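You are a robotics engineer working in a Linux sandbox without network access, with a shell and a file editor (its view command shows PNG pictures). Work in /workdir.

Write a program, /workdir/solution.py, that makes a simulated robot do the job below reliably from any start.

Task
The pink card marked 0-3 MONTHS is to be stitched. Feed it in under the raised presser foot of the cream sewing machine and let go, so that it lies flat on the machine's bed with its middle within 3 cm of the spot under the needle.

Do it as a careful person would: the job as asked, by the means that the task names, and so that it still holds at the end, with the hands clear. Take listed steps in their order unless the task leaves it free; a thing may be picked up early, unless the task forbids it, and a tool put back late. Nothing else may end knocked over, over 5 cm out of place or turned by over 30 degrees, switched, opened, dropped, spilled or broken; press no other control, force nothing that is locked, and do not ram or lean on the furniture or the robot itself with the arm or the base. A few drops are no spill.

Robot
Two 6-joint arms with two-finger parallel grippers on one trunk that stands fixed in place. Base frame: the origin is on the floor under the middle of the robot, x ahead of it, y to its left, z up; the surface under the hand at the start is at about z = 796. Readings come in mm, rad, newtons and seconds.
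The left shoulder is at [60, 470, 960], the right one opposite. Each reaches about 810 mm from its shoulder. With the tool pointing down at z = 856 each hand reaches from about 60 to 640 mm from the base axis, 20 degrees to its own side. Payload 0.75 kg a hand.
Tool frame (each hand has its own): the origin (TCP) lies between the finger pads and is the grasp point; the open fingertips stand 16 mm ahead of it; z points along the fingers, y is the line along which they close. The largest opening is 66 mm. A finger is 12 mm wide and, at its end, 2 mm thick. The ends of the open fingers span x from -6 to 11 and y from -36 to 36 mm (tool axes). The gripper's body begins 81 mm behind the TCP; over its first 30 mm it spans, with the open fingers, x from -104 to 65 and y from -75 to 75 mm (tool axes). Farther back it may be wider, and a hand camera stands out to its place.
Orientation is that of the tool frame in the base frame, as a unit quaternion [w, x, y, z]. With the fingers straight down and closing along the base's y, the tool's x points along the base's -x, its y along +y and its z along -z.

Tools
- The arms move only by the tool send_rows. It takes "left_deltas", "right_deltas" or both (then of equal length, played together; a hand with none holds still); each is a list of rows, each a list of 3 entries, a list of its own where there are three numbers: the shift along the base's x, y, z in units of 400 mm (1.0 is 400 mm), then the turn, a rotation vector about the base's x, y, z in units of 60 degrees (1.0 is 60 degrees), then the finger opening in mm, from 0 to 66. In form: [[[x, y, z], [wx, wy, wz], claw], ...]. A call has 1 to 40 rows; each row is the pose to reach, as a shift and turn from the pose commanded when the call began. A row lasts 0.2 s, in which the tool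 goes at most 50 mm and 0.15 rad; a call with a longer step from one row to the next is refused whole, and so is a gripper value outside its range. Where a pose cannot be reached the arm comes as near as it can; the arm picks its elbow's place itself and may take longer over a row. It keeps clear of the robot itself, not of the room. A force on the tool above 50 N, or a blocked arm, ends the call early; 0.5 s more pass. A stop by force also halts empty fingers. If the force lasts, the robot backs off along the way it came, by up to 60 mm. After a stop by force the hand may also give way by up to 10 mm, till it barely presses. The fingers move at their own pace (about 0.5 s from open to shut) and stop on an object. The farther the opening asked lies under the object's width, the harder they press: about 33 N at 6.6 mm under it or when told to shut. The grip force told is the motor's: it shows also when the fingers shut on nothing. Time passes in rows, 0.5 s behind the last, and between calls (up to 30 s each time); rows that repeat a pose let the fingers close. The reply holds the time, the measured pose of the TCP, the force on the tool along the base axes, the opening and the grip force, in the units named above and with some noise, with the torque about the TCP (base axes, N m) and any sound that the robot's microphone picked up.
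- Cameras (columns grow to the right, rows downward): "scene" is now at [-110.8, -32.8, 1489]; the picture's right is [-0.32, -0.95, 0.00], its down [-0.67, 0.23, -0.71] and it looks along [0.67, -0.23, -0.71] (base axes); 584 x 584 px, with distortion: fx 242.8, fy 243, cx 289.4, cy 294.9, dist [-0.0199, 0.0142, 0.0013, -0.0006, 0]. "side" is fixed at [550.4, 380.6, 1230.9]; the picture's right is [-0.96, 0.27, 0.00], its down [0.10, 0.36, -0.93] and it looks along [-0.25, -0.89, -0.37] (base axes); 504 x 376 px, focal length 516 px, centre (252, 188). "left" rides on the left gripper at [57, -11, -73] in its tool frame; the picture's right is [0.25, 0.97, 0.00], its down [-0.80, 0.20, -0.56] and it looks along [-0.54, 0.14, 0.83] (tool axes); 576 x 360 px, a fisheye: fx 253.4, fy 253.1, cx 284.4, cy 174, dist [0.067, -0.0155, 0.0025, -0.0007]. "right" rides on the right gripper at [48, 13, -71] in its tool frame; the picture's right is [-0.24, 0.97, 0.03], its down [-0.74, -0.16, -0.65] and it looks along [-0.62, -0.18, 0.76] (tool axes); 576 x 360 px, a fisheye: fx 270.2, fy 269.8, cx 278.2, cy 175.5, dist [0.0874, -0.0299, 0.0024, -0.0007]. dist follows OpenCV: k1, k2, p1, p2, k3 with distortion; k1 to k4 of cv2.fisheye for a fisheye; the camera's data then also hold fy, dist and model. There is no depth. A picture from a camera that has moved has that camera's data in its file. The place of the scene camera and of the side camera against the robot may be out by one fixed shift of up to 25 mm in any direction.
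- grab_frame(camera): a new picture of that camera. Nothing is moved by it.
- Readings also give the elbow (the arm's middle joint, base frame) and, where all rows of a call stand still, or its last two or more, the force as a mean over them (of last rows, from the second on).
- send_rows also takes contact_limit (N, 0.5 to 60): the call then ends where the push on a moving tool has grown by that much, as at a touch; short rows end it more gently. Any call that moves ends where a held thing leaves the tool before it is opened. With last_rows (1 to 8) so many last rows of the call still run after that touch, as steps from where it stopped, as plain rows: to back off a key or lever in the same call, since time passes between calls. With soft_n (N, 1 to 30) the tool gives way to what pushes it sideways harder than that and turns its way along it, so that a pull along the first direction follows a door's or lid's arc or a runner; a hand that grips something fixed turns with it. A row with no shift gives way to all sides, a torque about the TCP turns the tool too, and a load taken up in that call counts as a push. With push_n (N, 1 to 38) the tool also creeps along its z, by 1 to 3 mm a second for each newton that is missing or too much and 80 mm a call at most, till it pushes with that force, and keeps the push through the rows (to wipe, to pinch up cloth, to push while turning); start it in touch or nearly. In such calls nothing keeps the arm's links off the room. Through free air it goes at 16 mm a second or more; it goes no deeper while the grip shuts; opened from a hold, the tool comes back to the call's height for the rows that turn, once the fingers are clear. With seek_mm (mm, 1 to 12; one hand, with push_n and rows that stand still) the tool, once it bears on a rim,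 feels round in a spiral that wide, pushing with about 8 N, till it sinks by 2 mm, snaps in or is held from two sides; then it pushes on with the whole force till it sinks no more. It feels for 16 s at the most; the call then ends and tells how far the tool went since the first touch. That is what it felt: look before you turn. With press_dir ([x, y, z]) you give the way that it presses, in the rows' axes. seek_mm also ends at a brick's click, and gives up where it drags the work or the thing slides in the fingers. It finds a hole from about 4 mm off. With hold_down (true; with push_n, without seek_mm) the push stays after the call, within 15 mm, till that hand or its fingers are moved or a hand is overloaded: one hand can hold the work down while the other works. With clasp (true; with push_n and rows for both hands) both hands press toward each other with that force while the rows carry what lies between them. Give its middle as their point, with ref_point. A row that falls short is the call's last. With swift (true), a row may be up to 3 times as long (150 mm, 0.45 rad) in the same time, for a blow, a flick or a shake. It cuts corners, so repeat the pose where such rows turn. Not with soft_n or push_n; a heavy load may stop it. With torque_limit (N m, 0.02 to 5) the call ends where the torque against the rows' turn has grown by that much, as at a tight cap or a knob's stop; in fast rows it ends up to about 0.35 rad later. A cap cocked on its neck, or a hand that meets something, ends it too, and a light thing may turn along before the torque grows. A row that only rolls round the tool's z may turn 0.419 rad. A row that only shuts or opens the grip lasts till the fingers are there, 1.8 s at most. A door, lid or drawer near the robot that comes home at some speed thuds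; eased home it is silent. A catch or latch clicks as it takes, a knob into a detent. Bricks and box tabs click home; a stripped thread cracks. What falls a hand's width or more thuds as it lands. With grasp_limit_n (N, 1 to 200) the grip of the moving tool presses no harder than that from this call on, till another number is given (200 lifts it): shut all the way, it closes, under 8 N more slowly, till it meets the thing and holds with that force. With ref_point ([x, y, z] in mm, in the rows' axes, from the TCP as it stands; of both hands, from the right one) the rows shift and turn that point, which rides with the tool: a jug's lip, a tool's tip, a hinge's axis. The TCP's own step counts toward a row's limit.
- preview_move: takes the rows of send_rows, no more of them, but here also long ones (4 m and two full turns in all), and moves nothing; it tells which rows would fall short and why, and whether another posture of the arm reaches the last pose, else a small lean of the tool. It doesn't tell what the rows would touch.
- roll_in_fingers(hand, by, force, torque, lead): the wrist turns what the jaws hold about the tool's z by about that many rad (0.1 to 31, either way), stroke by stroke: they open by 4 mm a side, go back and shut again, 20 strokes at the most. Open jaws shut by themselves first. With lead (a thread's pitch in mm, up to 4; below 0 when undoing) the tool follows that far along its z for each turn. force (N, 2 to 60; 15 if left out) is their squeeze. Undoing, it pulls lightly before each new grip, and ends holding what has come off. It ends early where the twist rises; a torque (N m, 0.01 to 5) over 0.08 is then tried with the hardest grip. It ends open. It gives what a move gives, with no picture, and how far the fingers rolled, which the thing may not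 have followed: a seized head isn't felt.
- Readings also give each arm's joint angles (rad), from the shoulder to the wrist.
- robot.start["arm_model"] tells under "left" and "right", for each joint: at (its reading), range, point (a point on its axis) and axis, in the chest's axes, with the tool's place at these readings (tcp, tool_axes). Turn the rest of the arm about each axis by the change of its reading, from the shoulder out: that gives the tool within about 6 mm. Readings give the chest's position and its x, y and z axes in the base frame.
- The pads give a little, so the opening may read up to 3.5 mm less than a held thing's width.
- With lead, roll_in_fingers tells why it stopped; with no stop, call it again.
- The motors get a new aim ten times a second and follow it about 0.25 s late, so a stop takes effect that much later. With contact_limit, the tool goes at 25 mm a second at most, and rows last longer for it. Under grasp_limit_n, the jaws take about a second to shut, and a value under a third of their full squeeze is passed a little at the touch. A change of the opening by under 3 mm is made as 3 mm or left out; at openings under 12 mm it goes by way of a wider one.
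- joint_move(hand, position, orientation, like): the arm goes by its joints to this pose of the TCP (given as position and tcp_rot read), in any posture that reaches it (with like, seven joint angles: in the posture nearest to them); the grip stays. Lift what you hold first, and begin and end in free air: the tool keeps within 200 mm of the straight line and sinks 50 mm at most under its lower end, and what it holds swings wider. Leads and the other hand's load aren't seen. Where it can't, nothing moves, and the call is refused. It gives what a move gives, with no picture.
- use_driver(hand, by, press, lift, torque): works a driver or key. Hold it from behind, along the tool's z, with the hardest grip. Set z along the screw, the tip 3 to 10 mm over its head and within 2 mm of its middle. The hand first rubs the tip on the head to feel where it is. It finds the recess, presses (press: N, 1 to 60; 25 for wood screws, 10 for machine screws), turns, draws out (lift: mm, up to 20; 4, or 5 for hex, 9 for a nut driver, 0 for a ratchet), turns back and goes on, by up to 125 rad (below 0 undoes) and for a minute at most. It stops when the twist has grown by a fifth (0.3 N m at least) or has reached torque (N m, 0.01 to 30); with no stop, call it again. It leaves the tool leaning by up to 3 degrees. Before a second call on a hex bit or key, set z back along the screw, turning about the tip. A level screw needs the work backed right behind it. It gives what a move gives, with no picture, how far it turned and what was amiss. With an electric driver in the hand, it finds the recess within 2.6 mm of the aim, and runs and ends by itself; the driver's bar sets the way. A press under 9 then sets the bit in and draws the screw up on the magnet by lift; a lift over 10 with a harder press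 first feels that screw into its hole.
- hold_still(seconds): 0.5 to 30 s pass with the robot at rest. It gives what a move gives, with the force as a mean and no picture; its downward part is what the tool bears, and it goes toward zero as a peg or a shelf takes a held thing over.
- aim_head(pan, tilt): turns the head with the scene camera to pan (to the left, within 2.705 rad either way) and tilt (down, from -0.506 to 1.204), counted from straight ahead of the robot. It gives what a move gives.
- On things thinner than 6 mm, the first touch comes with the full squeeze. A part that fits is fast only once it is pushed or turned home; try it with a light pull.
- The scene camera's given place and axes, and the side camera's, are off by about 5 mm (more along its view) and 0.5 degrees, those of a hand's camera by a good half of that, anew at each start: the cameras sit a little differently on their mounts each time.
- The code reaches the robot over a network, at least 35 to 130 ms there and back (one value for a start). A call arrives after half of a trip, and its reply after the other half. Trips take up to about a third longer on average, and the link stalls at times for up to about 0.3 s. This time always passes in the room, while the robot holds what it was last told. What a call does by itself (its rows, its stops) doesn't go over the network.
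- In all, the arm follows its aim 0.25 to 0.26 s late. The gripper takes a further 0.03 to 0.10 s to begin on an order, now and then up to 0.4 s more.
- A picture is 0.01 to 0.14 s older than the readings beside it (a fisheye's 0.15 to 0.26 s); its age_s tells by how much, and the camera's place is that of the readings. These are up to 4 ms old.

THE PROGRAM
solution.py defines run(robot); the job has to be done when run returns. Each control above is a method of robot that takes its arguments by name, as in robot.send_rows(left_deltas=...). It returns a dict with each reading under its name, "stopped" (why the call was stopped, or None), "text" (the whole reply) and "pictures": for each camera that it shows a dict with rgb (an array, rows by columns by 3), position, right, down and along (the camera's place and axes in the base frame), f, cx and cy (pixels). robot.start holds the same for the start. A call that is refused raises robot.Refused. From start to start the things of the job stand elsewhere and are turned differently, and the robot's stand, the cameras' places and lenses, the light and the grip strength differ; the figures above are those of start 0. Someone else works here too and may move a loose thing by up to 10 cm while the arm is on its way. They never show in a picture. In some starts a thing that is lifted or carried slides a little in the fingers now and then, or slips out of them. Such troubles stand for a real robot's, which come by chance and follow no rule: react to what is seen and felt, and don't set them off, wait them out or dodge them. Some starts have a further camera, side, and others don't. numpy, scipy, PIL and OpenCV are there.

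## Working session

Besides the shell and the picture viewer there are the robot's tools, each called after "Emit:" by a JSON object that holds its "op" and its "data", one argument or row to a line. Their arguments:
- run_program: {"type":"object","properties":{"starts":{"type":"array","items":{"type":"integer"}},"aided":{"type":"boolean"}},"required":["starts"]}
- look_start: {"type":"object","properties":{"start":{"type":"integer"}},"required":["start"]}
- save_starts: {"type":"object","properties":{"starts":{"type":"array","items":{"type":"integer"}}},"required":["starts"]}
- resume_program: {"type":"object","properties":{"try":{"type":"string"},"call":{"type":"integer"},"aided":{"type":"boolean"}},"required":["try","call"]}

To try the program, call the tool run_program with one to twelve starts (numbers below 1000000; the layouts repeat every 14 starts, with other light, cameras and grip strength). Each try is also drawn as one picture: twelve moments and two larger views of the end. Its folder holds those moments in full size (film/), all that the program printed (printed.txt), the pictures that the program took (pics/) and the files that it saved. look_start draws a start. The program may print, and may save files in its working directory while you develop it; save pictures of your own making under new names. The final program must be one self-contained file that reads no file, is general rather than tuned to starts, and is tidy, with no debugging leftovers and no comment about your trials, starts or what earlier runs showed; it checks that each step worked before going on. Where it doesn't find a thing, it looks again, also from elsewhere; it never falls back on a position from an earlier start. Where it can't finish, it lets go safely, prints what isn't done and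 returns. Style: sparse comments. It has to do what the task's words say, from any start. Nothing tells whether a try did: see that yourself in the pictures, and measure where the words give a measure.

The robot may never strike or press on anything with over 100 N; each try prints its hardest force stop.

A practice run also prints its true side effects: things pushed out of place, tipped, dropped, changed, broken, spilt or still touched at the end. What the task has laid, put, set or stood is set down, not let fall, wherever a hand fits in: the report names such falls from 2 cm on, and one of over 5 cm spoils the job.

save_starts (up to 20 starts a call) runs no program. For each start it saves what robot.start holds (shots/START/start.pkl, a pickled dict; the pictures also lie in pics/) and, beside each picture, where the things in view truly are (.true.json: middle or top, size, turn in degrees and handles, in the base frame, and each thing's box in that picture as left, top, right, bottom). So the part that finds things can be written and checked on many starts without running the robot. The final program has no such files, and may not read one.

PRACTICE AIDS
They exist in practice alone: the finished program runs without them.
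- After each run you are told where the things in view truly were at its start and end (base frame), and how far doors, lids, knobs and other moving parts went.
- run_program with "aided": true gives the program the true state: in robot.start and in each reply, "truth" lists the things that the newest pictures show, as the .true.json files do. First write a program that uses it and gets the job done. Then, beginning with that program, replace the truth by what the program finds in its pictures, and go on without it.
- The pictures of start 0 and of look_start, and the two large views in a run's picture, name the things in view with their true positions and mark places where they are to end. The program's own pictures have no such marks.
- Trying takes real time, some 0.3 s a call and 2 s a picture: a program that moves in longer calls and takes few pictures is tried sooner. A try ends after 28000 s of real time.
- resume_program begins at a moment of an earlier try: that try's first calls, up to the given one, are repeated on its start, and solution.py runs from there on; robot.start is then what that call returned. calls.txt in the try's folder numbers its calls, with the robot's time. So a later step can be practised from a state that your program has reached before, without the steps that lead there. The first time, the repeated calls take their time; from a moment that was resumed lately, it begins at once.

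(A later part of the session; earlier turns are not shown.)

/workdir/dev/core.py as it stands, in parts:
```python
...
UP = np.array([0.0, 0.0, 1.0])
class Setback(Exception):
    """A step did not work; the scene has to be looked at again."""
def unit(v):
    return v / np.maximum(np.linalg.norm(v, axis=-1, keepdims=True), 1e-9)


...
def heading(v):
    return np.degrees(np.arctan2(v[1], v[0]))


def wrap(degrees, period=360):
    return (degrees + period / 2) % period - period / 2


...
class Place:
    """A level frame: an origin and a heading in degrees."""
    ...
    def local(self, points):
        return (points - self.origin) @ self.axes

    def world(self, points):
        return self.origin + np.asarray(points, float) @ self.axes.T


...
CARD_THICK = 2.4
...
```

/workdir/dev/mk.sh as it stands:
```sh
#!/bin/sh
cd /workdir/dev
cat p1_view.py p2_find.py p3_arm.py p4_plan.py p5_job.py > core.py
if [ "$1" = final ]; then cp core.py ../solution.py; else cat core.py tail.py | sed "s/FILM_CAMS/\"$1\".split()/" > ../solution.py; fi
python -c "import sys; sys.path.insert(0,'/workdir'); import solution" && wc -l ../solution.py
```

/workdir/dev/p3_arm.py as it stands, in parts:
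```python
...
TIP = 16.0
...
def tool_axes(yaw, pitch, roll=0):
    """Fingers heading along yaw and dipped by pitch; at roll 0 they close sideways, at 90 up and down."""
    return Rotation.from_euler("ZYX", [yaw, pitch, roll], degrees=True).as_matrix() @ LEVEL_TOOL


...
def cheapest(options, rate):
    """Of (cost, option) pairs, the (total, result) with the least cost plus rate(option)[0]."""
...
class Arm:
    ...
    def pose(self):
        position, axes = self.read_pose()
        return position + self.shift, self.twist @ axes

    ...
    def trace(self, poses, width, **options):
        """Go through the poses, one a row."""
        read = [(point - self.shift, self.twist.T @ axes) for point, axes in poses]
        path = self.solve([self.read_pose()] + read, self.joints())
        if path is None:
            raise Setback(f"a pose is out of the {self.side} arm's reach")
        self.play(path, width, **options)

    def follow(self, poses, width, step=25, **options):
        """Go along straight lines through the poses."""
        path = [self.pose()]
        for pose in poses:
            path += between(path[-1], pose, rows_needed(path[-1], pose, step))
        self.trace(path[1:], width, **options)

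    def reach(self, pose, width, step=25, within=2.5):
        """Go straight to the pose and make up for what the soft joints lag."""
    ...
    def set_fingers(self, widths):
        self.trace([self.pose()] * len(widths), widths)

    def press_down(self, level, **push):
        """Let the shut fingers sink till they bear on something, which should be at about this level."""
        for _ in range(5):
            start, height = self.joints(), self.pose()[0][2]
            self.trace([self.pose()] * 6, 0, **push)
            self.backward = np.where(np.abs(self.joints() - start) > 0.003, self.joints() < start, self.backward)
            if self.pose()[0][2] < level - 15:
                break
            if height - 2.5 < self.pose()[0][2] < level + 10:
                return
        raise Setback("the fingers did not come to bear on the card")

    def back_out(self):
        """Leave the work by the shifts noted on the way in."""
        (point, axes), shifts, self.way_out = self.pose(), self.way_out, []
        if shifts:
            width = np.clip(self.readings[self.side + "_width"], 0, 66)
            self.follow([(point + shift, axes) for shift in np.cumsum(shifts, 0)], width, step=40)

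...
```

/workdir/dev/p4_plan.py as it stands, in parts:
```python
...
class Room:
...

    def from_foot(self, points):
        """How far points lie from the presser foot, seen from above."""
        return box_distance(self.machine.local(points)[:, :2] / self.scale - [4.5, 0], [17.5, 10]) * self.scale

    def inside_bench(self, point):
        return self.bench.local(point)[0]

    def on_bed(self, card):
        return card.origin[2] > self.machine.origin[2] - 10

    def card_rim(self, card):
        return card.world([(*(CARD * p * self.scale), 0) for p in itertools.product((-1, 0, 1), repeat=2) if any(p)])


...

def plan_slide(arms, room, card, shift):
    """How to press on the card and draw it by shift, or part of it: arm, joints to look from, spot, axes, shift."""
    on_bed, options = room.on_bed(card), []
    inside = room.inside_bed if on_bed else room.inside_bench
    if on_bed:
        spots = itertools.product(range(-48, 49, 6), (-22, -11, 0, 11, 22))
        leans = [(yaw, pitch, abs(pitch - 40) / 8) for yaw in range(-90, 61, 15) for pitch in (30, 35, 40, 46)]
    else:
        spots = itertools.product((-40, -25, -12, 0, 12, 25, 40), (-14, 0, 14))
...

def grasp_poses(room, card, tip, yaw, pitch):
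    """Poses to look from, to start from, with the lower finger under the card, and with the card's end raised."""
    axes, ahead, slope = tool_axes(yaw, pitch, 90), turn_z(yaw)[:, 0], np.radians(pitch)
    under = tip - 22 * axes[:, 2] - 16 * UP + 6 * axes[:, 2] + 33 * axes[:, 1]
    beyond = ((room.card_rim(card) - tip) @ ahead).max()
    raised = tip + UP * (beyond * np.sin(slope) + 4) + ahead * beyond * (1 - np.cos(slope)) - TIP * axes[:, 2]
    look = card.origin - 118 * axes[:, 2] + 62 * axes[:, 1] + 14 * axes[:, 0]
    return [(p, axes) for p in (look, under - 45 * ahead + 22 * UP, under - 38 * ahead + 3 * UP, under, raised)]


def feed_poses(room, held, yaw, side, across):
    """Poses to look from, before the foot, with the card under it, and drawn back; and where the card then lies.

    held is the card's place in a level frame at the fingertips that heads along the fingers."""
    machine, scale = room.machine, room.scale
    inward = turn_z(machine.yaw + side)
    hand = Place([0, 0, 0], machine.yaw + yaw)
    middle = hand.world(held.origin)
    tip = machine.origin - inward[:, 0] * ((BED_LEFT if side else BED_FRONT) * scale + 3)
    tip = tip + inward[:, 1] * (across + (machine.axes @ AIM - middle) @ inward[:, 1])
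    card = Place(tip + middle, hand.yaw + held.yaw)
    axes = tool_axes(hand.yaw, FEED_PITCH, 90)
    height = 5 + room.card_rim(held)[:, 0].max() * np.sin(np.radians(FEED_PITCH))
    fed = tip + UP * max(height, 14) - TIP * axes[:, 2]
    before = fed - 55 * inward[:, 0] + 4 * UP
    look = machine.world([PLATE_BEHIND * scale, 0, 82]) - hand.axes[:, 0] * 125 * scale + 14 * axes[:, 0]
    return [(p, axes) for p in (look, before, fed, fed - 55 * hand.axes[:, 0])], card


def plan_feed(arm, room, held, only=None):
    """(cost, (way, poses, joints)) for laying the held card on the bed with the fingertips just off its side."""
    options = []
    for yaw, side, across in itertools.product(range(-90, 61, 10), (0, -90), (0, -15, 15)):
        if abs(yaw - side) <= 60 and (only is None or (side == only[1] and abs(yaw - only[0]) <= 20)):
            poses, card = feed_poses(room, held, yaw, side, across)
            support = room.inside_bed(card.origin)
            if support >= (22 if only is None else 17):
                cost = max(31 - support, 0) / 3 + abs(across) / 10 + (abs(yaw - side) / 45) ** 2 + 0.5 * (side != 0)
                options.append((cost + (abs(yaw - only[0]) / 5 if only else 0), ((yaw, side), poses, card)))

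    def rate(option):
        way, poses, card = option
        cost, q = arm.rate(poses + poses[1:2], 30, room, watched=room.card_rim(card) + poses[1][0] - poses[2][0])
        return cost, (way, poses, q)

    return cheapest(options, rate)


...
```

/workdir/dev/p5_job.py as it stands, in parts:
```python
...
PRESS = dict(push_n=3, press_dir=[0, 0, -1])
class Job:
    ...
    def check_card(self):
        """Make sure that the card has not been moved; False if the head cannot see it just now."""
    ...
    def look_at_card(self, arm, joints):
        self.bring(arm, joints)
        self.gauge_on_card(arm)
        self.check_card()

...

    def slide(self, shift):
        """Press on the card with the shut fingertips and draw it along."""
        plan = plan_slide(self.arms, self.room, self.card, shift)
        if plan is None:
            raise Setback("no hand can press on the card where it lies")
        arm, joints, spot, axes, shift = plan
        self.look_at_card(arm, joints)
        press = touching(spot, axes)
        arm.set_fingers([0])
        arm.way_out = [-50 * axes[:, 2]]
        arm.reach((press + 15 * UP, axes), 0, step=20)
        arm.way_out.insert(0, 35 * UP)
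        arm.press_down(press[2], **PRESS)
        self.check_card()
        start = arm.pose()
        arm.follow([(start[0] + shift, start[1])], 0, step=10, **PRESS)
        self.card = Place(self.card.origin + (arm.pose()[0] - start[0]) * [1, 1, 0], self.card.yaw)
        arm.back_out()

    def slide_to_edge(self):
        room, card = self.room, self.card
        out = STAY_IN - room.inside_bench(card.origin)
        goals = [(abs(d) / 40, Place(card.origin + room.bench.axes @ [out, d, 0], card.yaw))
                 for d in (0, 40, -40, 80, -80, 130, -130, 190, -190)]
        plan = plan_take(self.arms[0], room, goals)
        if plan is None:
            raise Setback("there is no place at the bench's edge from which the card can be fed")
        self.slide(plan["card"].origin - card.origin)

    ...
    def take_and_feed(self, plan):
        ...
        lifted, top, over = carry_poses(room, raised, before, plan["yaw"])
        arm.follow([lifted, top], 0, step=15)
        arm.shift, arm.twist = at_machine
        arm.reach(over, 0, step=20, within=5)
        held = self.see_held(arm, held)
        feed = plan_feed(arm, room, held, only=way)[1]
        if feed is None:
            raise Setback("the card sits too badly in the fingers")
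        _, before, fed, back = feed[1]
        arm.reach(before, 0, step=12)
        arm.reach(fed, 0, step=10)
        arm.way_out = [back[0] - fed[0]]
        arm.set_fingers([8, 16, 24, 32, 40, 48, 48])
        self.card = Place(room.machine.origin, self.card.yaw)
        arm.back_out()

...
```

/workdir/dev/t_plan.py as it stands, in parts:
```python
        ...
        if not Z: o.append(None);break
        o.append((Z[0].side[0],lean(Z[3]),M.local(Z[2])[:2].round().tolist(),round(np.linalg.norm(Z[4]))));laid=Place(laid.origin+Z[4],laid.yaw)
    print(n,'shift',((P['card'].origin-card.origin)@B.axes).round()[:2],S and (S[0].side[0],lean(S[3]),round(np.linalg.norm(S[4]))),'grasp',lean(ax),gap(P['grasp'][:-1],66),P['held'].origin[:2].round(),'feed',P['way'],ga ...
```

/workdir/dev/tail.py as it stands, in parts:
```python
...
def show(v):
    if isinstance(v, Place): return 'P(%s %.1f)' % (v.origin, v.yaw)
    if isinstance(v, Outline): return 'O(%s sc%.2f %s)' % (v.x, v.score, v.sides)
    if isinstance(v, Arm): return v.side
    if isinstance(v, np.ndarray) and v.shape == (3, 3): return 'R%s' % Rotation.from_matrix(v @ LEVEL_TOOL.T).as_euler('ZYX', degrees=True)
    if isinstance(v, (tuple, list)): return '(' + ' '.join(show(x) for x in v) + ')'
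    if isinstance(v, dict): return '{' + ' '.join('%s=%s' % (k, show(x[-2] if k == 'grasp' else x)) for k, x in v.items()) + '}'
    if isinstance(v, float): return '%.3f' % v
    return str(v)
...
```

```bash
cd /workdir; cat runs/012_start3/trace.txt | cut -c1-200 | sed -n '/take_and_feed/,$p' | head -60; ls runs/011_start0/pics | head -50
```

```text
> take_and_feed ({card=P([ 335.  -204.3  909.3] -2.0) grasp=([ 287.9 -202.3 
   #23 t51.6 r travel n40 [ 226.9  310.1 -166.8] miss [ 0.7 -1.3 -4.1] at [ 456.1 -320.4 1059.8] w 65.8 F [-2. -1.  4.] 
   #24 pic right [7] ([330.0, -208.0, 909.0], 178.0, 0)
  gauge_on_plate 2 O([ 4.4  4.   7.7  0.4 -2.9 -0.1] sc0.60 [0.8 0.8 0.5 0.3])
   #25 t55.3 r travel n13 [-225.9  134.5  -69. ] miss [-0.4  2.8 -0.5] at [ 229.8 -183.1  990.3] w 65.8 F [2. 4. 5.] 
   #26 pic right [8] ([330.0, -208.0, 909.0], 178.0, 0)
  gauge_on_card 6 O([ 5.4  5.2  9.   2.1 -2.   0.1] sc0.88 [1.  0.5 1.  1. ])
   #27 pic scene [9] ([330.0, -208.0, 909.0], 178.0, 0)
  see 14 ((0.700 P([ 334.8 -204.4  909.3] -1.8)))
   #28 t57.9 r follow n3 [  7.8 -22.5 -48.8] miss [-1.1  0.4  1.2] at [ 236.5 -205.2  942.7] w 65.8 F [-2.  4.  4.] 
   #29 t58.9 r reach n2 [  8.1  -0.7 -20.2] miss [ 0.7 -0.2  0.5] at [ 245.3 -206.1  923. ] w 65.8 F [-2.  5.  5.] 
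   #30 t60.5 r reach n5 [37.3 -1.4 -3.5] miss [-0.1 -0.6  0.1] at [ 282.5 -208.1  919.6] w 65.8 F [ -3. -10.   5.] 
   #31 t63.5 r trace n12 [-4.1  0.7  5.6] miss [ 1.  -0.6  0. ] at [ 279.4 -208.   925.2] w 2.1 F [ 2. 11. -2.] 
   #32 t65.8 r follow n8 [34.  -0.8 85.4] miss [-2.1  0.  -0.4] at [ 311.3 -208.8 1010.2] w 2.1 F [-2. -1. -9.] 
   #33 t69.0 r reach n13 [  90.8 -161.4    1.8] miss [ 1.8  0.5 -0.6] at [ 403.9 -369.7 1011.4] w 2.1 F [-10.  -9.   0.] 
   #34 pic scene [10] ([448.0, -396.0, 1009.0], 148.0, 10)
  find_held 0.1s P([22.6  1.3 -0.4] 0.9)
   #35 t70.4 r reach n3 [ -2.   -8.8 -13.4] miss [-0.  -1.   0.6] at [ 401.9 -379.5  998.6] w 2.1 F [0. 5. 4.] 
   #36 t72.5 r reach n7 [55.   0.1 -4.6] miss [-1.1 -0.3 -1.3] at [ 455.8 -379.7  992.7] w 2.1 F [-11.  -6.   2.] 
   #37 t74.7 r set_fingers n7 [ 0. -0.  0.] miss [ 1.9  1.3 -0.1] at [ 457.7 -378.4  992.6] w 48.1 F [-8. -7.  0.] 
   #38 t75.9 r back_out n3 [-47.2  28.2   0. ] miss [ 0.1 -1.9  3.1] at [ 410.6 -352.1  995.7] w 48.1 F [ 9.  9. -5.] 
> step (12)
   #40 t86.1 r travel n4 [-180.  -276.7  231.1] miss [-2.7  1.5  0.5] at [ 227.9 -627.3 1227.3] w 66.0 F [  1.   1. -10.] 
   #41 pic scene [11] ([512.0, -442.0, 982.0], -179.0, 0)
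  see 14 ((1.000 P([ 514.8 -435.   983.1] 1.5)))
> slide ([41.  40.1 -0. ])
  plan_slide 1.2s (right [-0.2 -0.4  2.1  0.4  0.8 -0.6] [ 495.2 -460.2  984.3] R[14.1 30.   0. ] [28.7 28.1 -0. ])
   #42 t91.7 r travel n14 [ 189.5  147.6 -153.8] miss [ 1.5 -1.5 -0.7] at [ 418.9 -481.2 1072.8] w 66.0 F [ 1. -3.  8.] 
   #43 pic right [12] ([512.0, -442.0, 982.0], -179.0, 0)
  gauge_on_card 8 O([ 3.7 14.2  2.  -0.6  1.5 -0.9] sc1.00 [1. 1. 1. 1.])
   #44 pic scene [13] ([512.0, -442.0, 982.0], -179.0, 0)
  see 12 ((1.000 P([ 513.3 -435.6  983.1] 1.8)))
   #45 t94.2 r set_fingers n1 [0. 0. 0.] miss [ 0.3  0.5 -0.2] at [ 419.2 -480.7 1072.6] w 0.0 F [ 1. -0.  8.] 
   #46 t95.8 r reach n5 [ 61.8   3.7 -62.1] miss [-0.7 -1.1  0.3] at [ 480.3 -478.1 1010.8] w 0.0 F [3. 2. 5.] 
   #47 t97.7 r press_down n6 [-0. -0.  0.] miss [ 0.3 -0.5 -6.6] at [ 480.6 -478.6 1004.2] w 0.0 F [ 4. -0.  5.] 
   #48 t99.5 r press_down n6 [ 0. -0.  0.] miss [ 0.8 -0.3 -6.5] at [ 481.4 -478.9  997.7] w 0.0 F [4. 1. 6.] 
   #49 t101.3 r press_down n6 [ 0.  0. -0.] miss [ 0.1 -0.  -0.2] at [ 481.5 -478.9  997.5] w 0.0 F [3. 1. 8.] 
   #50 pic scene [14] ([512.0, -442.0, 982.0], -179.0, 0)
  see 12 ((0.825 P([ 514.4 -436.1  983.1] 1.9)))
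   #51 t104.2 r follow n6 [28.7 28.1 -0. ] miss [ 1.5  0.8 -1.5] at [ 511.7 -450.   996. ] w 0.0 F [-10.  -1.   7.] 
   #52 t105.8 r back_out n5 [-42.  -10.5  60. ] miss [ -1.    0.2 -10.8] at [ 468.7 -460.3 1045.2] w 0.0 F [14.  1. -1.] 
> step (12)
   #53 t112.2 r travel n28 [-238.1 -168.5  181.6] miss [-1.4  1.1  0.1] at [ 229.2 -627.7 1226.9] w 65.8 F [  1.   1. -10.] 
   #54 pic scene [15] ([512.0, -442.0, 982.0], -179.0, 0)
  see 12 ((1.000 P([ 515.  -434.8  983.1] 1.5)))
> slide ([40.7 39.9 -0. ])
  plan_slide 1.2s (right [-0.2 -0.4  2.1  0.4  0.8 -0.6] [ 495.5 -460.   984.3] R[14.1 30.   0. ] [28.5 27.9 -0. ])
   #55 t117.8 r travel n14 [ 188.4  148.2 -153.4] miss [-0.4 -3.8  0.8] at [ 417.2 -483.3 1074.3] w 65.8 F [ 1. -1.  8.] 
   #56 pic right [16] ([512.0, -442.0, 982.0], -179.0, 0)
  gauge_on_card 7 O([ 3.6 14.6  1.8 -0.5  1.5 -0.8] sc1.00 [1. 1. 1. 1.])
   #57 pic scene [17] ([512.0, -442.0, 982.0], -179.0, 0)
  see 12 ((1.000 P([ 513.4 -435.6  983.1] 1.8)))
   #58 t120.1 r set_fingers n1 [-0. -0.  0.] miss [ 0.7  1.  -1.2] at [ 417.9 -482.3 1073.1] w 0.0 F [-1. -1.  0.] 
   #59 t122.0 r reach n5 [ 63.4   5.1 -62.4] miss [ 0.4 -1.1 -0.8] at [ 481.7 -478.3 1009.9] w 0.0 F [3. 0. 6.] 
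   #60 t123.8 r press_down n6 [-0. -0. -0.] miss [  0.4  -1.  -12.2] at [ 482.1 -479.3  997.7] w 0.0 F [3. 1. 6.] 
   #61 t125.7 r press_down n6 [0. 0. 0.] miss [ 0.8 -0.3 -0.1] at [ 482.9 -479.6  997.6] w 0.0 F [3. 1. 9.] 
   #62 pic scene [18] ([512.0, -442.0, 982.0], -179.0, 0)
  see 12 ((0.825 P([ 514.5 -436.1  983.1] 1.8)))
   #63 t128.3 r follow n5 [28.5 27.9 -0. ] miss [ 0.2  2.7 -0.9] at [ 511.6 -449.   996.7] w 0.0 F [-10.   0.   6.] 
   #64 t130.2 r back_out n5 [-42.  -10.5  60. ] miss [-1.4  0.4 -8.5] at [ 468.2 -459.1 1048.2] w 0.0 F [14.  1. -2.] 
000_left.json
000_left.png
000_right.json
000_right.png
000_scene.json
000_scene.png
000_side.json
000_side.png
008_scene.json
008_scene.png
011_scene.json
011_scene.png
012_right.json
012_right.png
014_scene.json
014_scene.png
015_right.json
015_right.png
025_scene.json
025_scene.png
029_scene.json
029_scene.png
034_right.json
034_right.png
037_scene.json
037_scene.png
038_right.json
038_right.png
040_side.json
040_side.png
041_right.json
041_right.png
043_side.json
043_side.png
044_right.json
044_right.png
047_side.json
047_side.png
048_right.json
048_right.png
050_side.json
050_side.png
051_right.json
051_right.png
054_side.json
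054_side.png
055_right.json
055_right.png
057_side.json
057_side.png
```

View /workdir/start0/pics/000_side.png

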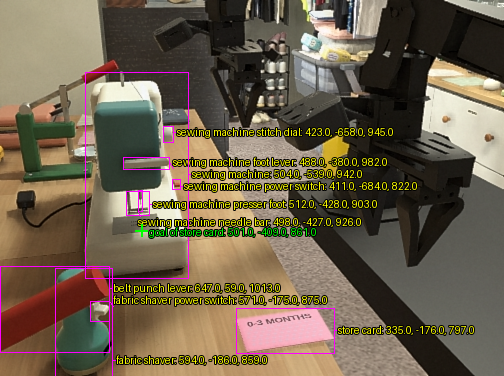

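```bash
cd /workdir/dev; python - <<'EOF'
import re
s=open('p4_plan.py').read()
a=s.index('def plan_slide'); b=s.index('def grasp_poses')
new='''def press_spots(room, card, shift, grid, inside, ample):
    """(cost, spot, part of the shift) for the spots of the card that stay supported while it is drawn along."""
    for (u, v), share in itertools.product(list(grid), (1, 0.85, 0.7, 0.55, 0.4, 0.25)):
        spot, part = card.world([u * room.scale, v * room.scale, CARD_THICK / 2]), share * shift
        support = min(inside(spot), inside(spot + part))
        if support >= 12:
            lever = abs(np.cross(spot - card.origin, unit(shift))[2])
            yield 18 * (1 - share) + (u / 55) ** 4 + (v / 28) ** 4 + (lever / 22) ** 2 + max(ample - support, 0) / 5, spot, part


def bench_presses(arm, room, card, shift):
    """On the bench the shut fingertips press, the steeper the better they grip."""
    grid = itertools.product((-40, -25, -12, 0, 12, 25, 40), (-14, 0, 14))
    ahead = heading(card.origin + shift / 2 - arm.shoulder)
    leans = [(abs(turn) / 60 + abs(pitch - 80) / 9, tool_axes(ahead + turn, pitch), tool_axes(ahead + turn, np.clip(pitch, 48, 66)))
             for turn in (-20, 0, 20, 40) for pitch in (42, 50, 58, 66, 73, 80)]
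    for cost, spot, part in press_spots(room, card, shift, grid, room.inside_bench, 32):
        cost += max((card.origin - spot) @ unit(shift), 0) / 15
        for lean_cost, axes, looking in leans:
            yield cost + lean_cost, dict(arm=arm, look=(card.origin + looking @ [12, 0, -110], looking),
                                         press=(spot - axes @ [6, 0, TIP], axes), width=0, shift=part)


def bed_presses(arm, room, card, shift):
    """Under the machine's head the upper finger's pad presses, while the lower finger hangs beside the bed."""
    grid = itertools.product(range(-50, 51, 5), range(-27, 28, 6))
    leans = [(abs(pitch - 45) / 10 + (wrap(yaw, 90) / 30) ** 2, tool_axes(room.machine.yaw + yaw, pitch, 90))
             for yaw in range(-105, 46, 15) for pitch in (38, 45, 52)]
    for cost, spot, part in press_spots(room, card, shift, grid, room.inside_bed, 17):
        for lean_cost, axes in leans:
            lower = [spot + along + axes @ [x, -66, 0] for along in (0, part) for x in (-7, 7)]
            if max(map(room.inside_bed, lower)) < -8:
                yield cost + lean_cost, dict(arm=arm, look=(spot + axes @ [22, -15, -115], axes),
                                             press=(spot - axes @ [0, 33, TIP], axes), width=66, shift=part)


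def plan_slide(arms, room, card, shift):
    """How to press on the card and draw it by shift, or by a part of it; or None."""
    presses = bed_presses if room.on_bed(card) else bench_presses
    options = [(cost + 3 * (arm.side == "left"), plan) for arm in arms
               if np.linalg.norm(card.origin - arm.shoulder) < 850 for cost, plan in presses(arm, room, card, shift)]

    def rate(plan):
        (press, axes), part = plan["press"], plan["shift"]
        points = [press + 15 * UP, press, press + part / 2, press + part + 15 * UP, press + part]
        cost, q = plan["arm"].rate([plan["look"]] + [(p, axes) for p in points], plan["width"], room,
                                   watched=room.card_rim(card) + part)
        return cost, q is not None and dict(plan, joints=q[0])

    return cheapest(options, rate)[1]


'''
s=s[:a]+new+s[b:]
a=s.index('    def from_foot'); b=s.index('    def inside_bench')
s=s[:a]+s[b:]
s=s.replace("fed - 55 * hand.axes[:, 0])], card","fed - 75 * hand.axes[:, 0])], card")
s=s.replace("return cost, (way, poses, q)","return cost, (way, poses, card)").replace('"""(cost, (way, poses, joints))','"""(cost, (way, poses, card))')
open('p4_plan.py','w').write(s)

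s=open('p3_arm.py').read()
s=s.replace('''    def press_down(self, level, **push):
        """Let the shut fingers sink''','''    def press_down(self, level, width, **push):
        """Let the fingers sink''').replace("self.trace([self.pose()] * 6, 0, **push)","self.trace([self.pose()] * 6, width, **push)")
open('p3_arm.py','w').write(s)

s=open('p5_job.py').read()
a=s.index('    def slide(self'); b=s.index('    def slide_to_edge')
s=s[:a]+'''    def slide(self, shift):
        """Press on the card with a fingertip and draw it along."""
        plan = plan_slide(self.arms, self.room, self.card, shift)
        if plan is None:
            raise Setback("no hand can press on the card where it lies")
        arm, (press, axes), width = plan["arm"], plan["press"], plan["width"]
        self.look_at_card(arm, plan["joints"])
        arm.set_fingers([width])
        arm.way_out = [-70 * axes[:, 2]]
        arm.follow([(press + 15 * UP - 30 * axes[:, 2], axes)], width)
        arm.reach((press + 15 * UP, axes), width, step=12)
        arm.way_out.insert(0, 15 * UP)
        arm.press_down(press[2], width, **PRESS)
        self.check_card()
        start = arm.pose()
        arm.follow([(start[0] + plan["shift"], start[1])], width, step=5 if width else 10, **PRESS)
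        self.card = Place(self.card.origin + (arm.pose()[0] - start[0]) * [1, 1, 0], self.card.yaw)
        arm.back_out()

'''+s[b:]
s=s.replace('''        _, before, fed, back = feed[1]
''','''        _, (_, before, fed, back), laid = feed
''').replace("self.card = Place(room.machine.origin, self.card.yaw)","self.card = laid").replace("arm.way_out = [back[0] - fed[0]]","arm.way_out = [back[0] - fed[0], 40 * UP]")
open('p5_job.py','w').write(s)

s=open('tail.py').read()
s=s.replace("show(x[-2] if k == 'grasp' else x)) for k, x in v.items())","show(x[-2] if k == 'grasp' else x)) for k, x in v.items() if k != 'look')")
open('tail.py','w').write(s)

s=open('t_plan.py').read()
s=s.replace("o.append((Z[0].side[0],lean(Z[3]),M.local(Z[2])[:2].round().tolist(),round(np.linalg.norm(Z[4]))));laid=Place(laid.origin+Z[4],laid.yaw)",
"o.append((Z['arm'].side[0],lean(Z['press'][1]),M.local(Z['press'][0]+Z['press'][1]@[0,33,16])[:2].round().tolist(),round(np.linalg.norm(Z['shift'])),round(np.linalg.norm(d)),gap([(Z['press'][0]+Z['shift'],Z['press'][1])],66)));laid=Place(laid.origin+Z['shift'],laid.yaw)")
s=s.replace("(S[0].side[0],lean(S[3]),round(np.linalg.norm(S[4])))","(S['arm'].side[0],lean(S['press'][1]),round(np.linalg.norm(S['shift'])))")
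s=s.replace(",P['at_card'][3:].round(1),P['at_machine'][3:].round(1)","")
open('t_plan.py','w').write(s)
EOF
./mk.sh ""; nproc; for a in "0 1 2 3" "4 5 6" "7 8 9 10" "11 12 13"; do python t_plan.py $a & done; wait
```

```text
1235 ../solution.py
2
0 shift [-27. 190.] ('r', (59, 66), 192) grasp (70, 26) 15 [ 12. -33.] feed (-30, -90) 15 [('r', (0, 45), [-32.0, 5.0], 26, 26, 23)] 2.1 0.3 2.0
1 shift [-151.   -0.] ('r', (22, 50), 151) grasp (20, 10) 27 [35. -1.] feed (20, 0) 23 [('r', (0, 45), [-56.0, 5.0], 22, 40, 23), ('r', (0, 45), [-54.0, -1.0], 18, 18, 25)] 3.8 0.4 4.0
2 shift [-202.  190.] ('r', (51, 58), 277) grasp (70, 26) 26 [ 22. -29.] feed (-40, -90) 16 [('r', (-15, 45), [-36.0, -7.0], 24, 24, 23)] 2.0 0.7 2.1
3 shift [-46.   0.] ('r', (64, 80), 46) grasp (-10, 10) 32 [36.  6.] feed (-30, 0) 29 [('r', (0, 45), [-65.0, 4.0], 25, 46, 29), ('r', (0, 45), [-60.0, -2.0], 21, 21, 29)] 2.7 0.1 4.0
4 shift [-106.    0.] ('l', (-56, 58), 106) grasp (50, 26) 24 [ 30. -19.] feed (0, 0) 19 [('r', (0, 45), [-54.0, -9.0], 23, 41, 22), ('r', (0, 38), [-55.0, 29.0], 18, 18, 35)] 4.8 1.6 4.6
5 shift [-124.    0.] ('l', (-49, 80), 124) grasp (30, 10) 24 [ 31. -18.] feed (10, 0) 28 [('r', (0, 45), [-64.0, 4.0], 25, 45, 25), ('r', (15, 45), [-62.0, 6.0], 20, 20, 27)] 1.5 0.1 7.4
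11 shift [-203.   -0.] ('r', (49, 66), 203) grasp (70, 20) 27 [ 23. -31.] feed (30, 0) 27 [('r', (-75, 38), [-57.0, 48.0], 46, 46, 33)] 5.4 0.2 2.1
12 shift [-35.   0.] ('r', (56, 73), 35) grasp (70, 20) 28 [ 22. -29.] feed (20, 0) 18 [('r', (0, 45), [-58.0, 2.0], 23, 43, 24), ('r', (0, 38), [-58.0, 22.0], 19, 19, 37)] 2.8 0.1 7.8
13 shift [-147.    0.] ('r', (66, 58), 147) grasp (0, 20) 24 [ 33. -11.] feed (20, 0) 20 [('r', (15, 45), [-57.0, 17.0], 21, 38, 22), ('r', (15, 45), [-56.0, -3.0], 17, 17, 25)] 6.9 0.3 2.2
7 shift [-187.   -0.] ('r', (46, 58), 187) grasp (0, 10) 34 [37. -0.] feed (-30, 0) 29 [('r', (0, 45), [-61.0, -12.0], 20, 49, 31), ('r', (0, 45), [-66.0, 2.0], 25, 29, 30)] 2.3 0.4 4.2
8 shift [-37.   0.] ('r', (57, 73), 37) grasp (70, 33) 20 [ 22. -29.] feed (10, 0) 16 [('r', (0, 45), [-55.0, -4.0], 24, 44, 21), ('r', (0, 45), [-50.0, 7.0], 20, 20, 20)] 2.6 0.1 7.9
9 shift [-174.    0.] ('r', (25, 73), 174) grasp (-20, 20) 27 [31. 11.] feed (-30, 0) 22 [('r', (-75, 45), [-51.0, 38.0], 41, 41, 16)] 4.9 0.2 2.0
10 shift [-174.   -0.] ('r', (37, 73), 174) grasp (40, 15) 50 [ 36. -16.] feed (0, 0) 32 [('r', (0, 45), [-66.0, 11.0], 25, 46, 30), ('r', (0, 45), [-62.0, 12.0], 21, 21, 31)] 1.0 0.1 3.9Traceback (most recent call last):
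  File "/workdir/dev/t_plan.py", line 25, in <module>
    o.append((Z['arm'].side[0],lean(Z['press'][1]),M.local(Z['press'][0]+Z['press'][1]@[0,33,16])[:2].round().tolist(),round(np.linalg.norm(Z['shift'])),round(np.linalg.norm(d)),gap([(Z['press'][0]+Z['shift'],Z['press'][1])],66)));laid=Place(laid.origin+Z['shift'],laid.yaw)
                                                                                                                                                                                  ~~~^^^^^^^^^^^^^^^^^^^^^^^^^^^^^^^^^^^^^^^^^^^^^^^
  File "/workdir/dev/t_plan.py", line 17, in <lambda>
    gap=lambda poses,w:(lambda m,r,f:round((room.distance(m)-r)[:,~f].min()))(*arms[0].balls(arms[0].solve(poses),w))
                                                                               ~~~~~~~~~~~~~^^^^^^^^^^^^^^^^^^^^^^^^
  File "<string>", line 510, in balls
  File "<string>", line 477, in chain
TypeError: 'NoneType' object is not subscriptable
```

Emit:
{"op": "run_program", "data": {
  "starts": [0,1,3],
  "aided": true
}}

```text
start 0: the program ran to its end; ended at 152 s after 71 calls; force stops 0; side effects: none; picture: runs/013_start0/film.png
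truly, at the start (base frame, mm): store card middle [335.0, -176.0, 797.0], turned 177.0 degrees; sewing machine bed top [499.0, -446.0, 861.0], turned -93.0 degrees; sewing machine foot lever middle [488.0, -380.0, 982.0], turned to 0.1 degrees (shut 0.0, open 50.0); sewing machine needle bar middle [498.0, -427.0, 926.0], slid to 1.0 (shut 0.0, open 25.0); sewing machine presser foot middle [512.0, -428.0, 903.0], slid to 0.0 (shut 0.0, open 21.0); sewing machine middle [504.0, -539.0, 942.0], turned -93.0 degrees; denim patch middle [423.0, 160.0, 797.0], its own corners [[486.0, 212.0, 797.0], [376.0, 219.0, 801.0], [363.0, 110.0, 797.0], [473.0, 103.0, 797.0]], 100% lying open; sewing machine stitch dial middle [423.0, -658.0, 945.0], turned to 0.0 degrees (shut 0.0, open 120.0); fabric shaver power switch middle [571.0, -175.0, 875.0], slid to -0.0 (shut 0.0, open 13.0); bobbin middle [577.0, -31.0, 801.0], turned 147.0 degrees; belt punch lever middle [647.0, 59.0, 1013.0], turned to -0.0 degrees (shut 0.0, open 32.0); bobbin middle [575.0, -105.0, 801.0], turned 131.0 degrees; fabric shaver middle [594.0, -186.0, 859.0], turned -117.0 degrees; sewing machine power switch middle [411.0, -684.0, 822.0], slid to -0.0 (shut 0.0, open 13.0); belt punch ram middle [675.0, 58.0, 934.0], slid to -0.0 (shut 0.0, open 35.0); bobbin middle [665.0, -122.0, 801.0], turned -166.0 degrees
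truly, at the end (base frame, mm): store card middle [495.0, -416.0, 862.0], turned 78.0 degrees; sewing machine bed top [499.0, -446.0, 861.0], turned -93.0 degrees; sewing machine stitch dial middle [423.0, -658.0, 945.0], turned to 0.0 degrees (shut 0.0, open 120.0); sewing machine sew button middle [461.0, -491.0, 1003.0], slid to -0.0 (shut 0.0, open 3.0); hook rail first hook middle [458.0, 795.0, 1021.0], turned to 0.0 degrees (shut 0.0, open 42.0); sewing machine hand wheel middle [495.0, -728.0, 996.0], turned to -0.0 degrees (shut 0.0, open 360.0); hook rail second hook middle [518.0, 761.0, 1007.0], turned to 42.0 degrees (shut 0.0, open 42.0); sewing machine middle [504.0, -539.0, 942.0], turned -93.0 degrees; sewing machine foot lever middle [488.0, -380.0, 982.0], turned to 0.1 degrees (shut 0.0, open 50.0); hook rail third hook middle [581.0, 789.0, 1021.0], turned to 0.0 degrees (shut 0.0, open 42.0); sewing machine power switch middle [411.0, -684.0, 822.0], slid to -0.0 (shut 0.0, open 13.0); sewing machine needle bar middle [498.0, -427.0, 926.0], slid to 1.2 (shut 0.0, open 25.0)
truly, parts that move: sewing machine foot lever turns from 0 (shut) to 50 (open) degrees: 0.1 at the start, 0.1 to 0.1 on the way, 0.1 at the end; sewing machine needle bar slides from 0 (shut) to 25 (open) mm: 1 at the start, 1 to 1.2 on the way, 1.2 at the end; sewing machine presser foot slides from 0 (shut) to 21 (open) mm: 0 at the start, 0 to 0 on the way, 0 at the end; sewing machine stitch dial turns from 0 (shut) to 120 (open) degrees: 0 at the start, 0 to 0 on the way, 0 at the end; fabric shaver power switch slides from 0 (shut) to 13 (open) mm: -0 at the start, -0 to -0 on the way, -0 at the end; belt punch lever turns from 0 (shut) to 32 (open) degrees: -0 at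 the start, -0 to -0 on the way, -0 at the end; sewing machine power switch slides from 0 (shut) to 13 (open) mm: -0 at the start, -0 to -0 on the way, -0 at the end; belt punch ram slides from 0 (shut) to 35 (open) mm: -0 at the start, -0 to -0 on the way, -0 at the end
slide take_and_feed slide Setback: the card has been moved. slide The card lies under the needle.

start 1: the program ran to its end; ended at 275 s after 154 calls; force stops 0; side effects: none; picture: runs/013_start1/film.png
truly, at the start (base frame, mm): store card middle [760.0, -286.0, 840.0], turned 175.0 degrees; sewing machine bed top [803.0, -512.0, 907.0], turned -95.0 degrees; sewing machine sew button middle [761.0, -556.0, 1054.0], slid to -0.0 (shut 0.0, open 3.0)
truly, at the end (base frame, mm): store card middle [784.0, -487.0, 908.0], turned 175.0 degrees; sewing machine bed top [803.0, -512.0, 907.0], turned -95.0 degrees
truly, parts that move: sewing machine sew button slides from 0 (shut) to 3 (open) mm: -0 at the start, -0 to -0 on the way, -0 at the end; sewing machine foot lever turns from 0 (shut) to 50 (open) degrees: 0.1 at the start, 0.1 to 0.1 on the way, 0.1 at the end; sewing machine needle bar slides from 0 (shut) to 26 (open) mm: 1 at the start, 1 to 1.4 on the way, 1.4 at the end; sewing machine presser foot slides from 0 (shut) to 22 (open) mm: 0 at the start, 0 to 0 on the way, 0 at the end; fabric shaver power switch slides from 0 (shut) to 14 (open) mm: -0 at the start, -0 to -0 on the way, -0 at the end; sewing machine stitch dial turns from 0 (shut) to 120 (open) degrees: 0 at the start, 0 to 0 on the way, 0 at the end; belt punch ram slides from 0 (shut) to 37 (open) mm: -0 at the start, -0 to -0 on the way, -0 at the end; belt punch lever turns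 from 0 (shut) to 32 (open) degrees: -0 at the start, -0 to -0 on the way, -0 at the end
slide slide take_and_feed slide slide slide slide slide slide slide Not done: the card does not lie under the needle.

start 3: the program ran to its end; ended at 297 s after 161 calls; force stops 0; side effects: none; picture: runs/013_start3/film.png
truly, at the start (base frame, mm): store card middle [375.0, -211.0, 909.0], turned 178.0 degrees; sewing machine bed top [555.0, -430.0, 981.0], turned -92.0 degrees; blue bib middle [467.0, 459.0, 908.0], its own corners [[542.0, 534.0, 908.0], [408.0, 541.0, 908.0], [395.0, 387.0, 908.0], [529.0, 380.0, 909.0]], 100% lying open; sewing machine sew button middle [513.0, -481.0, 1140.0], slid to -0.0 (shut 0.0, open 3.0); sewing machine foot lever middle [541.0, -356.0, 1117.0], turned to 0.1 degrees (shut 0.0, open 50.0); sewing machine needle bar middle [554.0, -409.0, 1053.0], slid to 1.0 (shut 0.0, open 28.0); yarn winder crank middle [643.0, 492.0, 970.0], turned to -0.0 degrees (shut 0.0, open 360.0); sewing machine presser foot middle [569.0, -410.0, 1027.0], slid to 0.0 (shut 0.0, open 24.0); denim patch middle [460.0, 250.0, 909.0], its own corners [[529.0, 310.0, 908.0], [406.0, 315.0, 913.0], [392.0, 193.0, 908.0], [516.0, 186.0, 908.0]], 100% lying open; sewing machine middle [562.0, -535.0, 1071.0], turned -92.0 degrees; sewing machine stitch dial middle [472.0, -671.0, 1075.0], turned to 0.0 degrees (shut 0.0, open 120.0); yarn winder cone middle [744.0, 516.0, 1003.0], turned to -0.0 degrees (shut 0.0, open 360.0); sewing machine power switch middle [459.0, -699.0, 937.0], slid to -0.0 (shut 0.0, open 15.0); fabric shaver power switch middle [639.0, -210.0, 996.0], slid to -0.0 (shut 0.0, open 15.0); bag strap middle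 [738.0, 323.0, 909.0], turned 178.0 degrees
truly, at the end (base frame, mm): store card middle [520.0, -404.0, 982.0], turned 149.0 degrees; sewing machine bed top [555.0, -430.0, 981.0], turned -92.0 degrees; sewing machine stitch dial middle [472.0, -671.0, 1075.0], turned to 0.0 degrees (shut 0.0, open 120.0); sewing machine sew button middle [513.0, -481.0, 1140.0], slid to -0.0 (shut 0.0, open 3.0); sewing machine power switch middle [459.0, -699.0, 937.0], slid to -0.0 (shut 0.0, open 15.0); sewing machine middle [562.0, -535.0, 1071.0], turned -92.0 degrees; blue bib middle [467.0, 459.0, 908.0], its own corners [[542.0, 534.0, 908.0], [408.0, 541.0, 908.0], [395.0, 387.0, 908.0], [529.0, 380.0, 909.0]], 100% lying open; sewing machine foot lever middle [541.0, -356.0, 1117.0], turned to 0.1 degrees (shut 0.0, open 50.0); sewing machine needle bar middle [554.0, -409.0, 1053.0], slid to 1.5 (shut 0.0, open 28.0)
truly, parts that move: sewing machine sew button slides from 0 (shut) to 3 (open) mm: -0 at the start, -0 to -0 on the way, -0 at the end; sewing machine foot lever turns from 0 (shut) to 50 (open) degrees: 0.1 at the start, 0.1 to 0.1 on the way, 0.1 at the end; sewing machine needle bar slides from 0 (shut) to 28 (open) mm: 1 at the start, 1 to 1.6 on the way, 1.5 at the end; yarn winder crank turns from 0 (shut) to 360 (open) degrees: -0 at the start, -0 to -0 on the way, -0 at the end; sewing machine presser foot slides from 0 (shut) to 24 (open) mm: 0 at the start, 0 to 0 on the way, 0 at the end; sewing machine stitch dial turns from 0 (shut) to 120 (open) degrees: 0 at the start, 0 to 0 on the way, 0 at the end; yarn winder cone turns from 0 (shut) to 360 (open) degrees: -0 at the start, -0 to -0 on the way, -0 at the end; sewing machine power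 switch slides from 0 (shut) to 15 (open) mm: -0 at the start, -0 to -0 on the way, -0 at the end
slide take_and_feed slide slide slide slide slide slide Setback: the fingers did not come to bear on the card. slide slide Not done: the card does not lie under the needle.
```

```bash
cd /workdir/dev; cat > slides.py <<'EOF'
import sys,re,glob,numpy as np
np.set_printoptions(precision=0, suppress=True, linewidth=200)
num=lambda s:np.array(re.findall(r'-?\d+\.?\d*',s),float)
for f in sorted(f for a in sys.argv[1:] for f in glob.glob(f'/workdir/runs/{a}/trace.txt')):
    T=open(f).read().split('> slide')[1:]
    for t in T:
        t=t.split('> take')[0];L=t.split('\n')
        try:
            pl=next(l for l in L if 'plan_slide' in l); n=num(pl.split('press=')[1]); press,ax,sh=n[0:3],n[3:6],n[7:10]
            g=num(next(l for l in L if 'gauge_on' in l).split('O(')[1])
            P=[num(l.split(' at ')[1]) for l in L if 'press_down' in l]
            tr=[num(l.split('] (')[1]) for l in L if 'pic scene' in l and '] (' in l]
            fo=[num(l.split(' at ')[1]) for l in L if ' follow ' in l][1:]
            h=P[-1][2]+g[2]-press[2]
            print(f.split('/')[3],pl.split('arm=')[1][0],ax,'want',sh[:2],'finger',(fo[-1]-P[-1])[:3] if fo else None,'card',tr and (tr[-1]-tr[0])[[0,1,3]],'h %.1f'%h,'tilt',tr and tr[1][4],'Fz',P[-1][6],'n',len(P))
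        except Exception as e: print(f.split('/')[3],'-',[l for l in L if 'Setb' in l])
EOF
python slides.py '013*'; cat ../runs/013_start3/trace.txt | cut -c1-200 | sed -n '/take_and_feed/,$p' | sed -n 20,42p
```

```text
013_start0 r [56. 66.  0.] want [-16. 191.] finger [-17. 188.   2.] card [-15. 187.   0.] h 1.9 tilt 0.0 Fz 8.0 n 3
013_start0 - ['Setback: the card has been moved.']
013_start0 r [-3. 45. 90.] want [  4. -18.] finger [  3. -11.   0.] card [  2. -15.   4.] h 0.9 tilt 0.0 Fz 8.0 n 3
013_start1 r [17. 50.  0.] want [-130.   11.] finger [-120.   13.    0.] card [-135.    5.   -2.] h 4.6 tilt 0.0 Fz 8.0 n 2
013_start1 r [19. 66. -0.] want [-16.   1.] finger [-17.   0.   0.] card [-20.   1.   0.] h 4.7 tilt 0.0 Fz 9.0 n 2
013_start1 r [-4. 45. 90.] want [24.  1.] finger [25.  0. -0.] card [6. 0. 0.] h -0.2 tilt 0.0 Fz 8.0 n 3
013_start1 r [-4. 45. 90.] want [21.  1.] finger [22.  0. -0.] card [3. 0. 0.] h 0.1 tilt 0.0 Fz 8.0 n 3
013_start1 r [-4. 45. 90.] want [19.  1.] finger [19.  0. -0.] card [4. 1. 0.] h -1.6 tilt 0.0 Fz 8.0 n 3
013_start1 r [-4. 45. 90.] want [24.  2.] finger [25. -0. -0.] card [4. 0. 0.] h -1.5 tilt 0.0 Fz 9.0 n 3
013_start1 r [-4. 45. 90.] want [23.  1.] finger [24. -0. -1.] card [2. 0. 0.] h -2.2 tilt 0.0 Fz 8.0 n 3
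013_start1 r [-4. 45. 90.] want [22.  1.] finger [24.  0. -1.] card [3. 0. 0.] h -1.4 tilt 0.0 Fz 8.0 n 3
013_start1 r [-4. 45. 90.] want [19.  2.] finger [20.  1. -0.] card [0. 0. 0.] h -1.9 tilt 0.0 Fz 9.0 n 3
013_start3 r [62. 80. -0.] want [-46.   2.] finger [-43.   3.   0.] card [-43.   3.   0.] h -0.5 tilt 0.0 Fz 9.0 n 3
013_start3 r [-61.  38.  90.] want [50.  5.] finger [50.  4. -2.] card [ 0. -1.  1.] h -2.5 tilt 13.0 Fz 8.0 n 3
013_start3 r [-1. 45. 90.] want [20.  2.] finger [21.  4. -1.] card [2. 0. 0.] h 3.7 tilt 0.0 Fz 10.0 n 3
013_start3 r [-1. 45. 90.] want [20.  2.] finger [21.  4. -0.] card [7. 2. 0.] h 3.0 tilt 0.0 Fz 9.0 n 3
013_start3 r [-1. 45. 90.] want [23.  2.] finger [24.  3. -1.] card [2. 0. 0.] h 4.7 tilt 0.0 Fz 9.0 n 3
013_start3 r [-1. 45. 90.] want [22.  2.] finger [23.  3. -1.] card [4. 1. 0.] h 3.4 tilt 0.0 Fz 8.0 n 3
013_start3 r [-1. 45. 90.] want [25.  2.] finger None card [0. 0. 0.] h 1.4 tilt 0.0 Fz 8.0 n 5
013_start3 r [-1. 45. 90.] want [25.  2.] finger [27.  2. -1.] card [ 3. -1.  0.] h 1.8 tilt 0.0 Fz 8.0 n 5
013_start3 r [-1. 45. 90.] want [24.  2.] finger [25.  4. -1.] card [0. 0. 0.] h 3.0 tilt 0.0 Fz 8.0 n 4
   #38 t74.0 r set_fingers n7 [-0.  0.  0.] miss [ 0.  -0.8  0.3] at [ 457.2 -380.2  993.2] w 48.1 F [-2. -3.  2.] 
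   #39 t75.8 r back_out n6 [-64.   39.1  40. ] miss [1.5 1.7 1. ] at [ 394.7 -339.4 1034.2] w 48.1 F [ 1. -3. -8.] 
> step (12)
   #41 t85.9 r travel n3 [-164.1 -289.4  192.6] miss [-1.7 -0.7  1.2] at [ 228.9 -629.5 1228. ] w 66.0 F [ 2.  1. -7.] 
   #42 pic scene [11] ([501.0, -405.0, 982.0], 148.0, 0)
  see 12 ((1.000 P([ 505.5 -400.3  982.9] -30.9)))
> slide ([50.4  5.4 -0. ])
  plan_slide 0.7s {arm=right press=([ 476.4 -328.2  968. ] R[-61.4  38.   90. ]) width=66 shift=[50.4  5.4 -0. ] joints=[ 0.8  0.4  1.3 -0.9  1.7 -2.8]}
   #44 t98.4 r travel n8 [ 234.7  370.6 -184.9] miss [ 2.2  0.7 -3.1] at [ 465.8 -258.2 1040. ] w 66.0 F [-14. -15.  -4.] 
   #45 pic right [12] ([501.0, -405.0, 982.0], 148.0, 0)
  gauge_on_card 9 O([ 1.5  0.   3.3 -1.3 -2.2 -1.2] sc1.00 [1. 1. 1. 1.])
   #46 pic scene [13] ([501.0, -405.0, 982.0], 148.0, 0)
  see 0 ()
   #47 t100.2 r set_fingers n1 [-0. -0. -0.] miss [0.3 0.2 0. ] at [ 466.1 -258.  1040. ] w 66.0 F [-14. -14.  -4.] 
   #48 t101.6 r follow n4 [ -2.5 -49.4 -41.9] miss [-0.2  0.5  3.5] at [ 463.4 -306.9 1001.6] w 66.0 F [14. 14.  2.] 
   #49 t103.0 r reach n4 [ 11.5 -21.3 -21.9] miss [ 0.  -1.1 -2.6] at [ 474.9 -329.3  977.1] w 66.0 F [3. 3. 7.] 
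   #50 t104.0 r reach n2 [-0.   1.1  2.6] miss [ 1.  -0.3 -0.7] at [ 475.9 -328.5  979. ] w 66.0 F [-12. -11.  -2.] 
   #51 t105.8 r press_down n6 [-0.  0.  0.] miss [ 0.7  1.1 -8.2] at [ 476.6 -327.4  970.8] w 66.0 F [3. 2. 6.] 
   #52 t107.6 r press_down n6 [ 0.  0. -0.] miss [ 1.5  0.6 -8.6] at [ 478.1 -326.8  962.2] w 66.0 F [4. 4. 9.] 
   #53 t109.4 r press_down n6 [-0. -0.  0.] miss [0. 0. 0.] at [ 478.1 -326.8  962.2] w 66.0 F [4. 5. 8.] 
   #54 pic scene [14] ([502.0, -404.0, 990.0], 148.0, 13)
  see 0 ()
   #55 t113.2 r follow n12 [50.4  5.4  0. ] miss [-0.3 -1.7 -1.7] at [ 528.2 -323.1  960.5] w 66.0 F [-15.  -8.   6.] 
```

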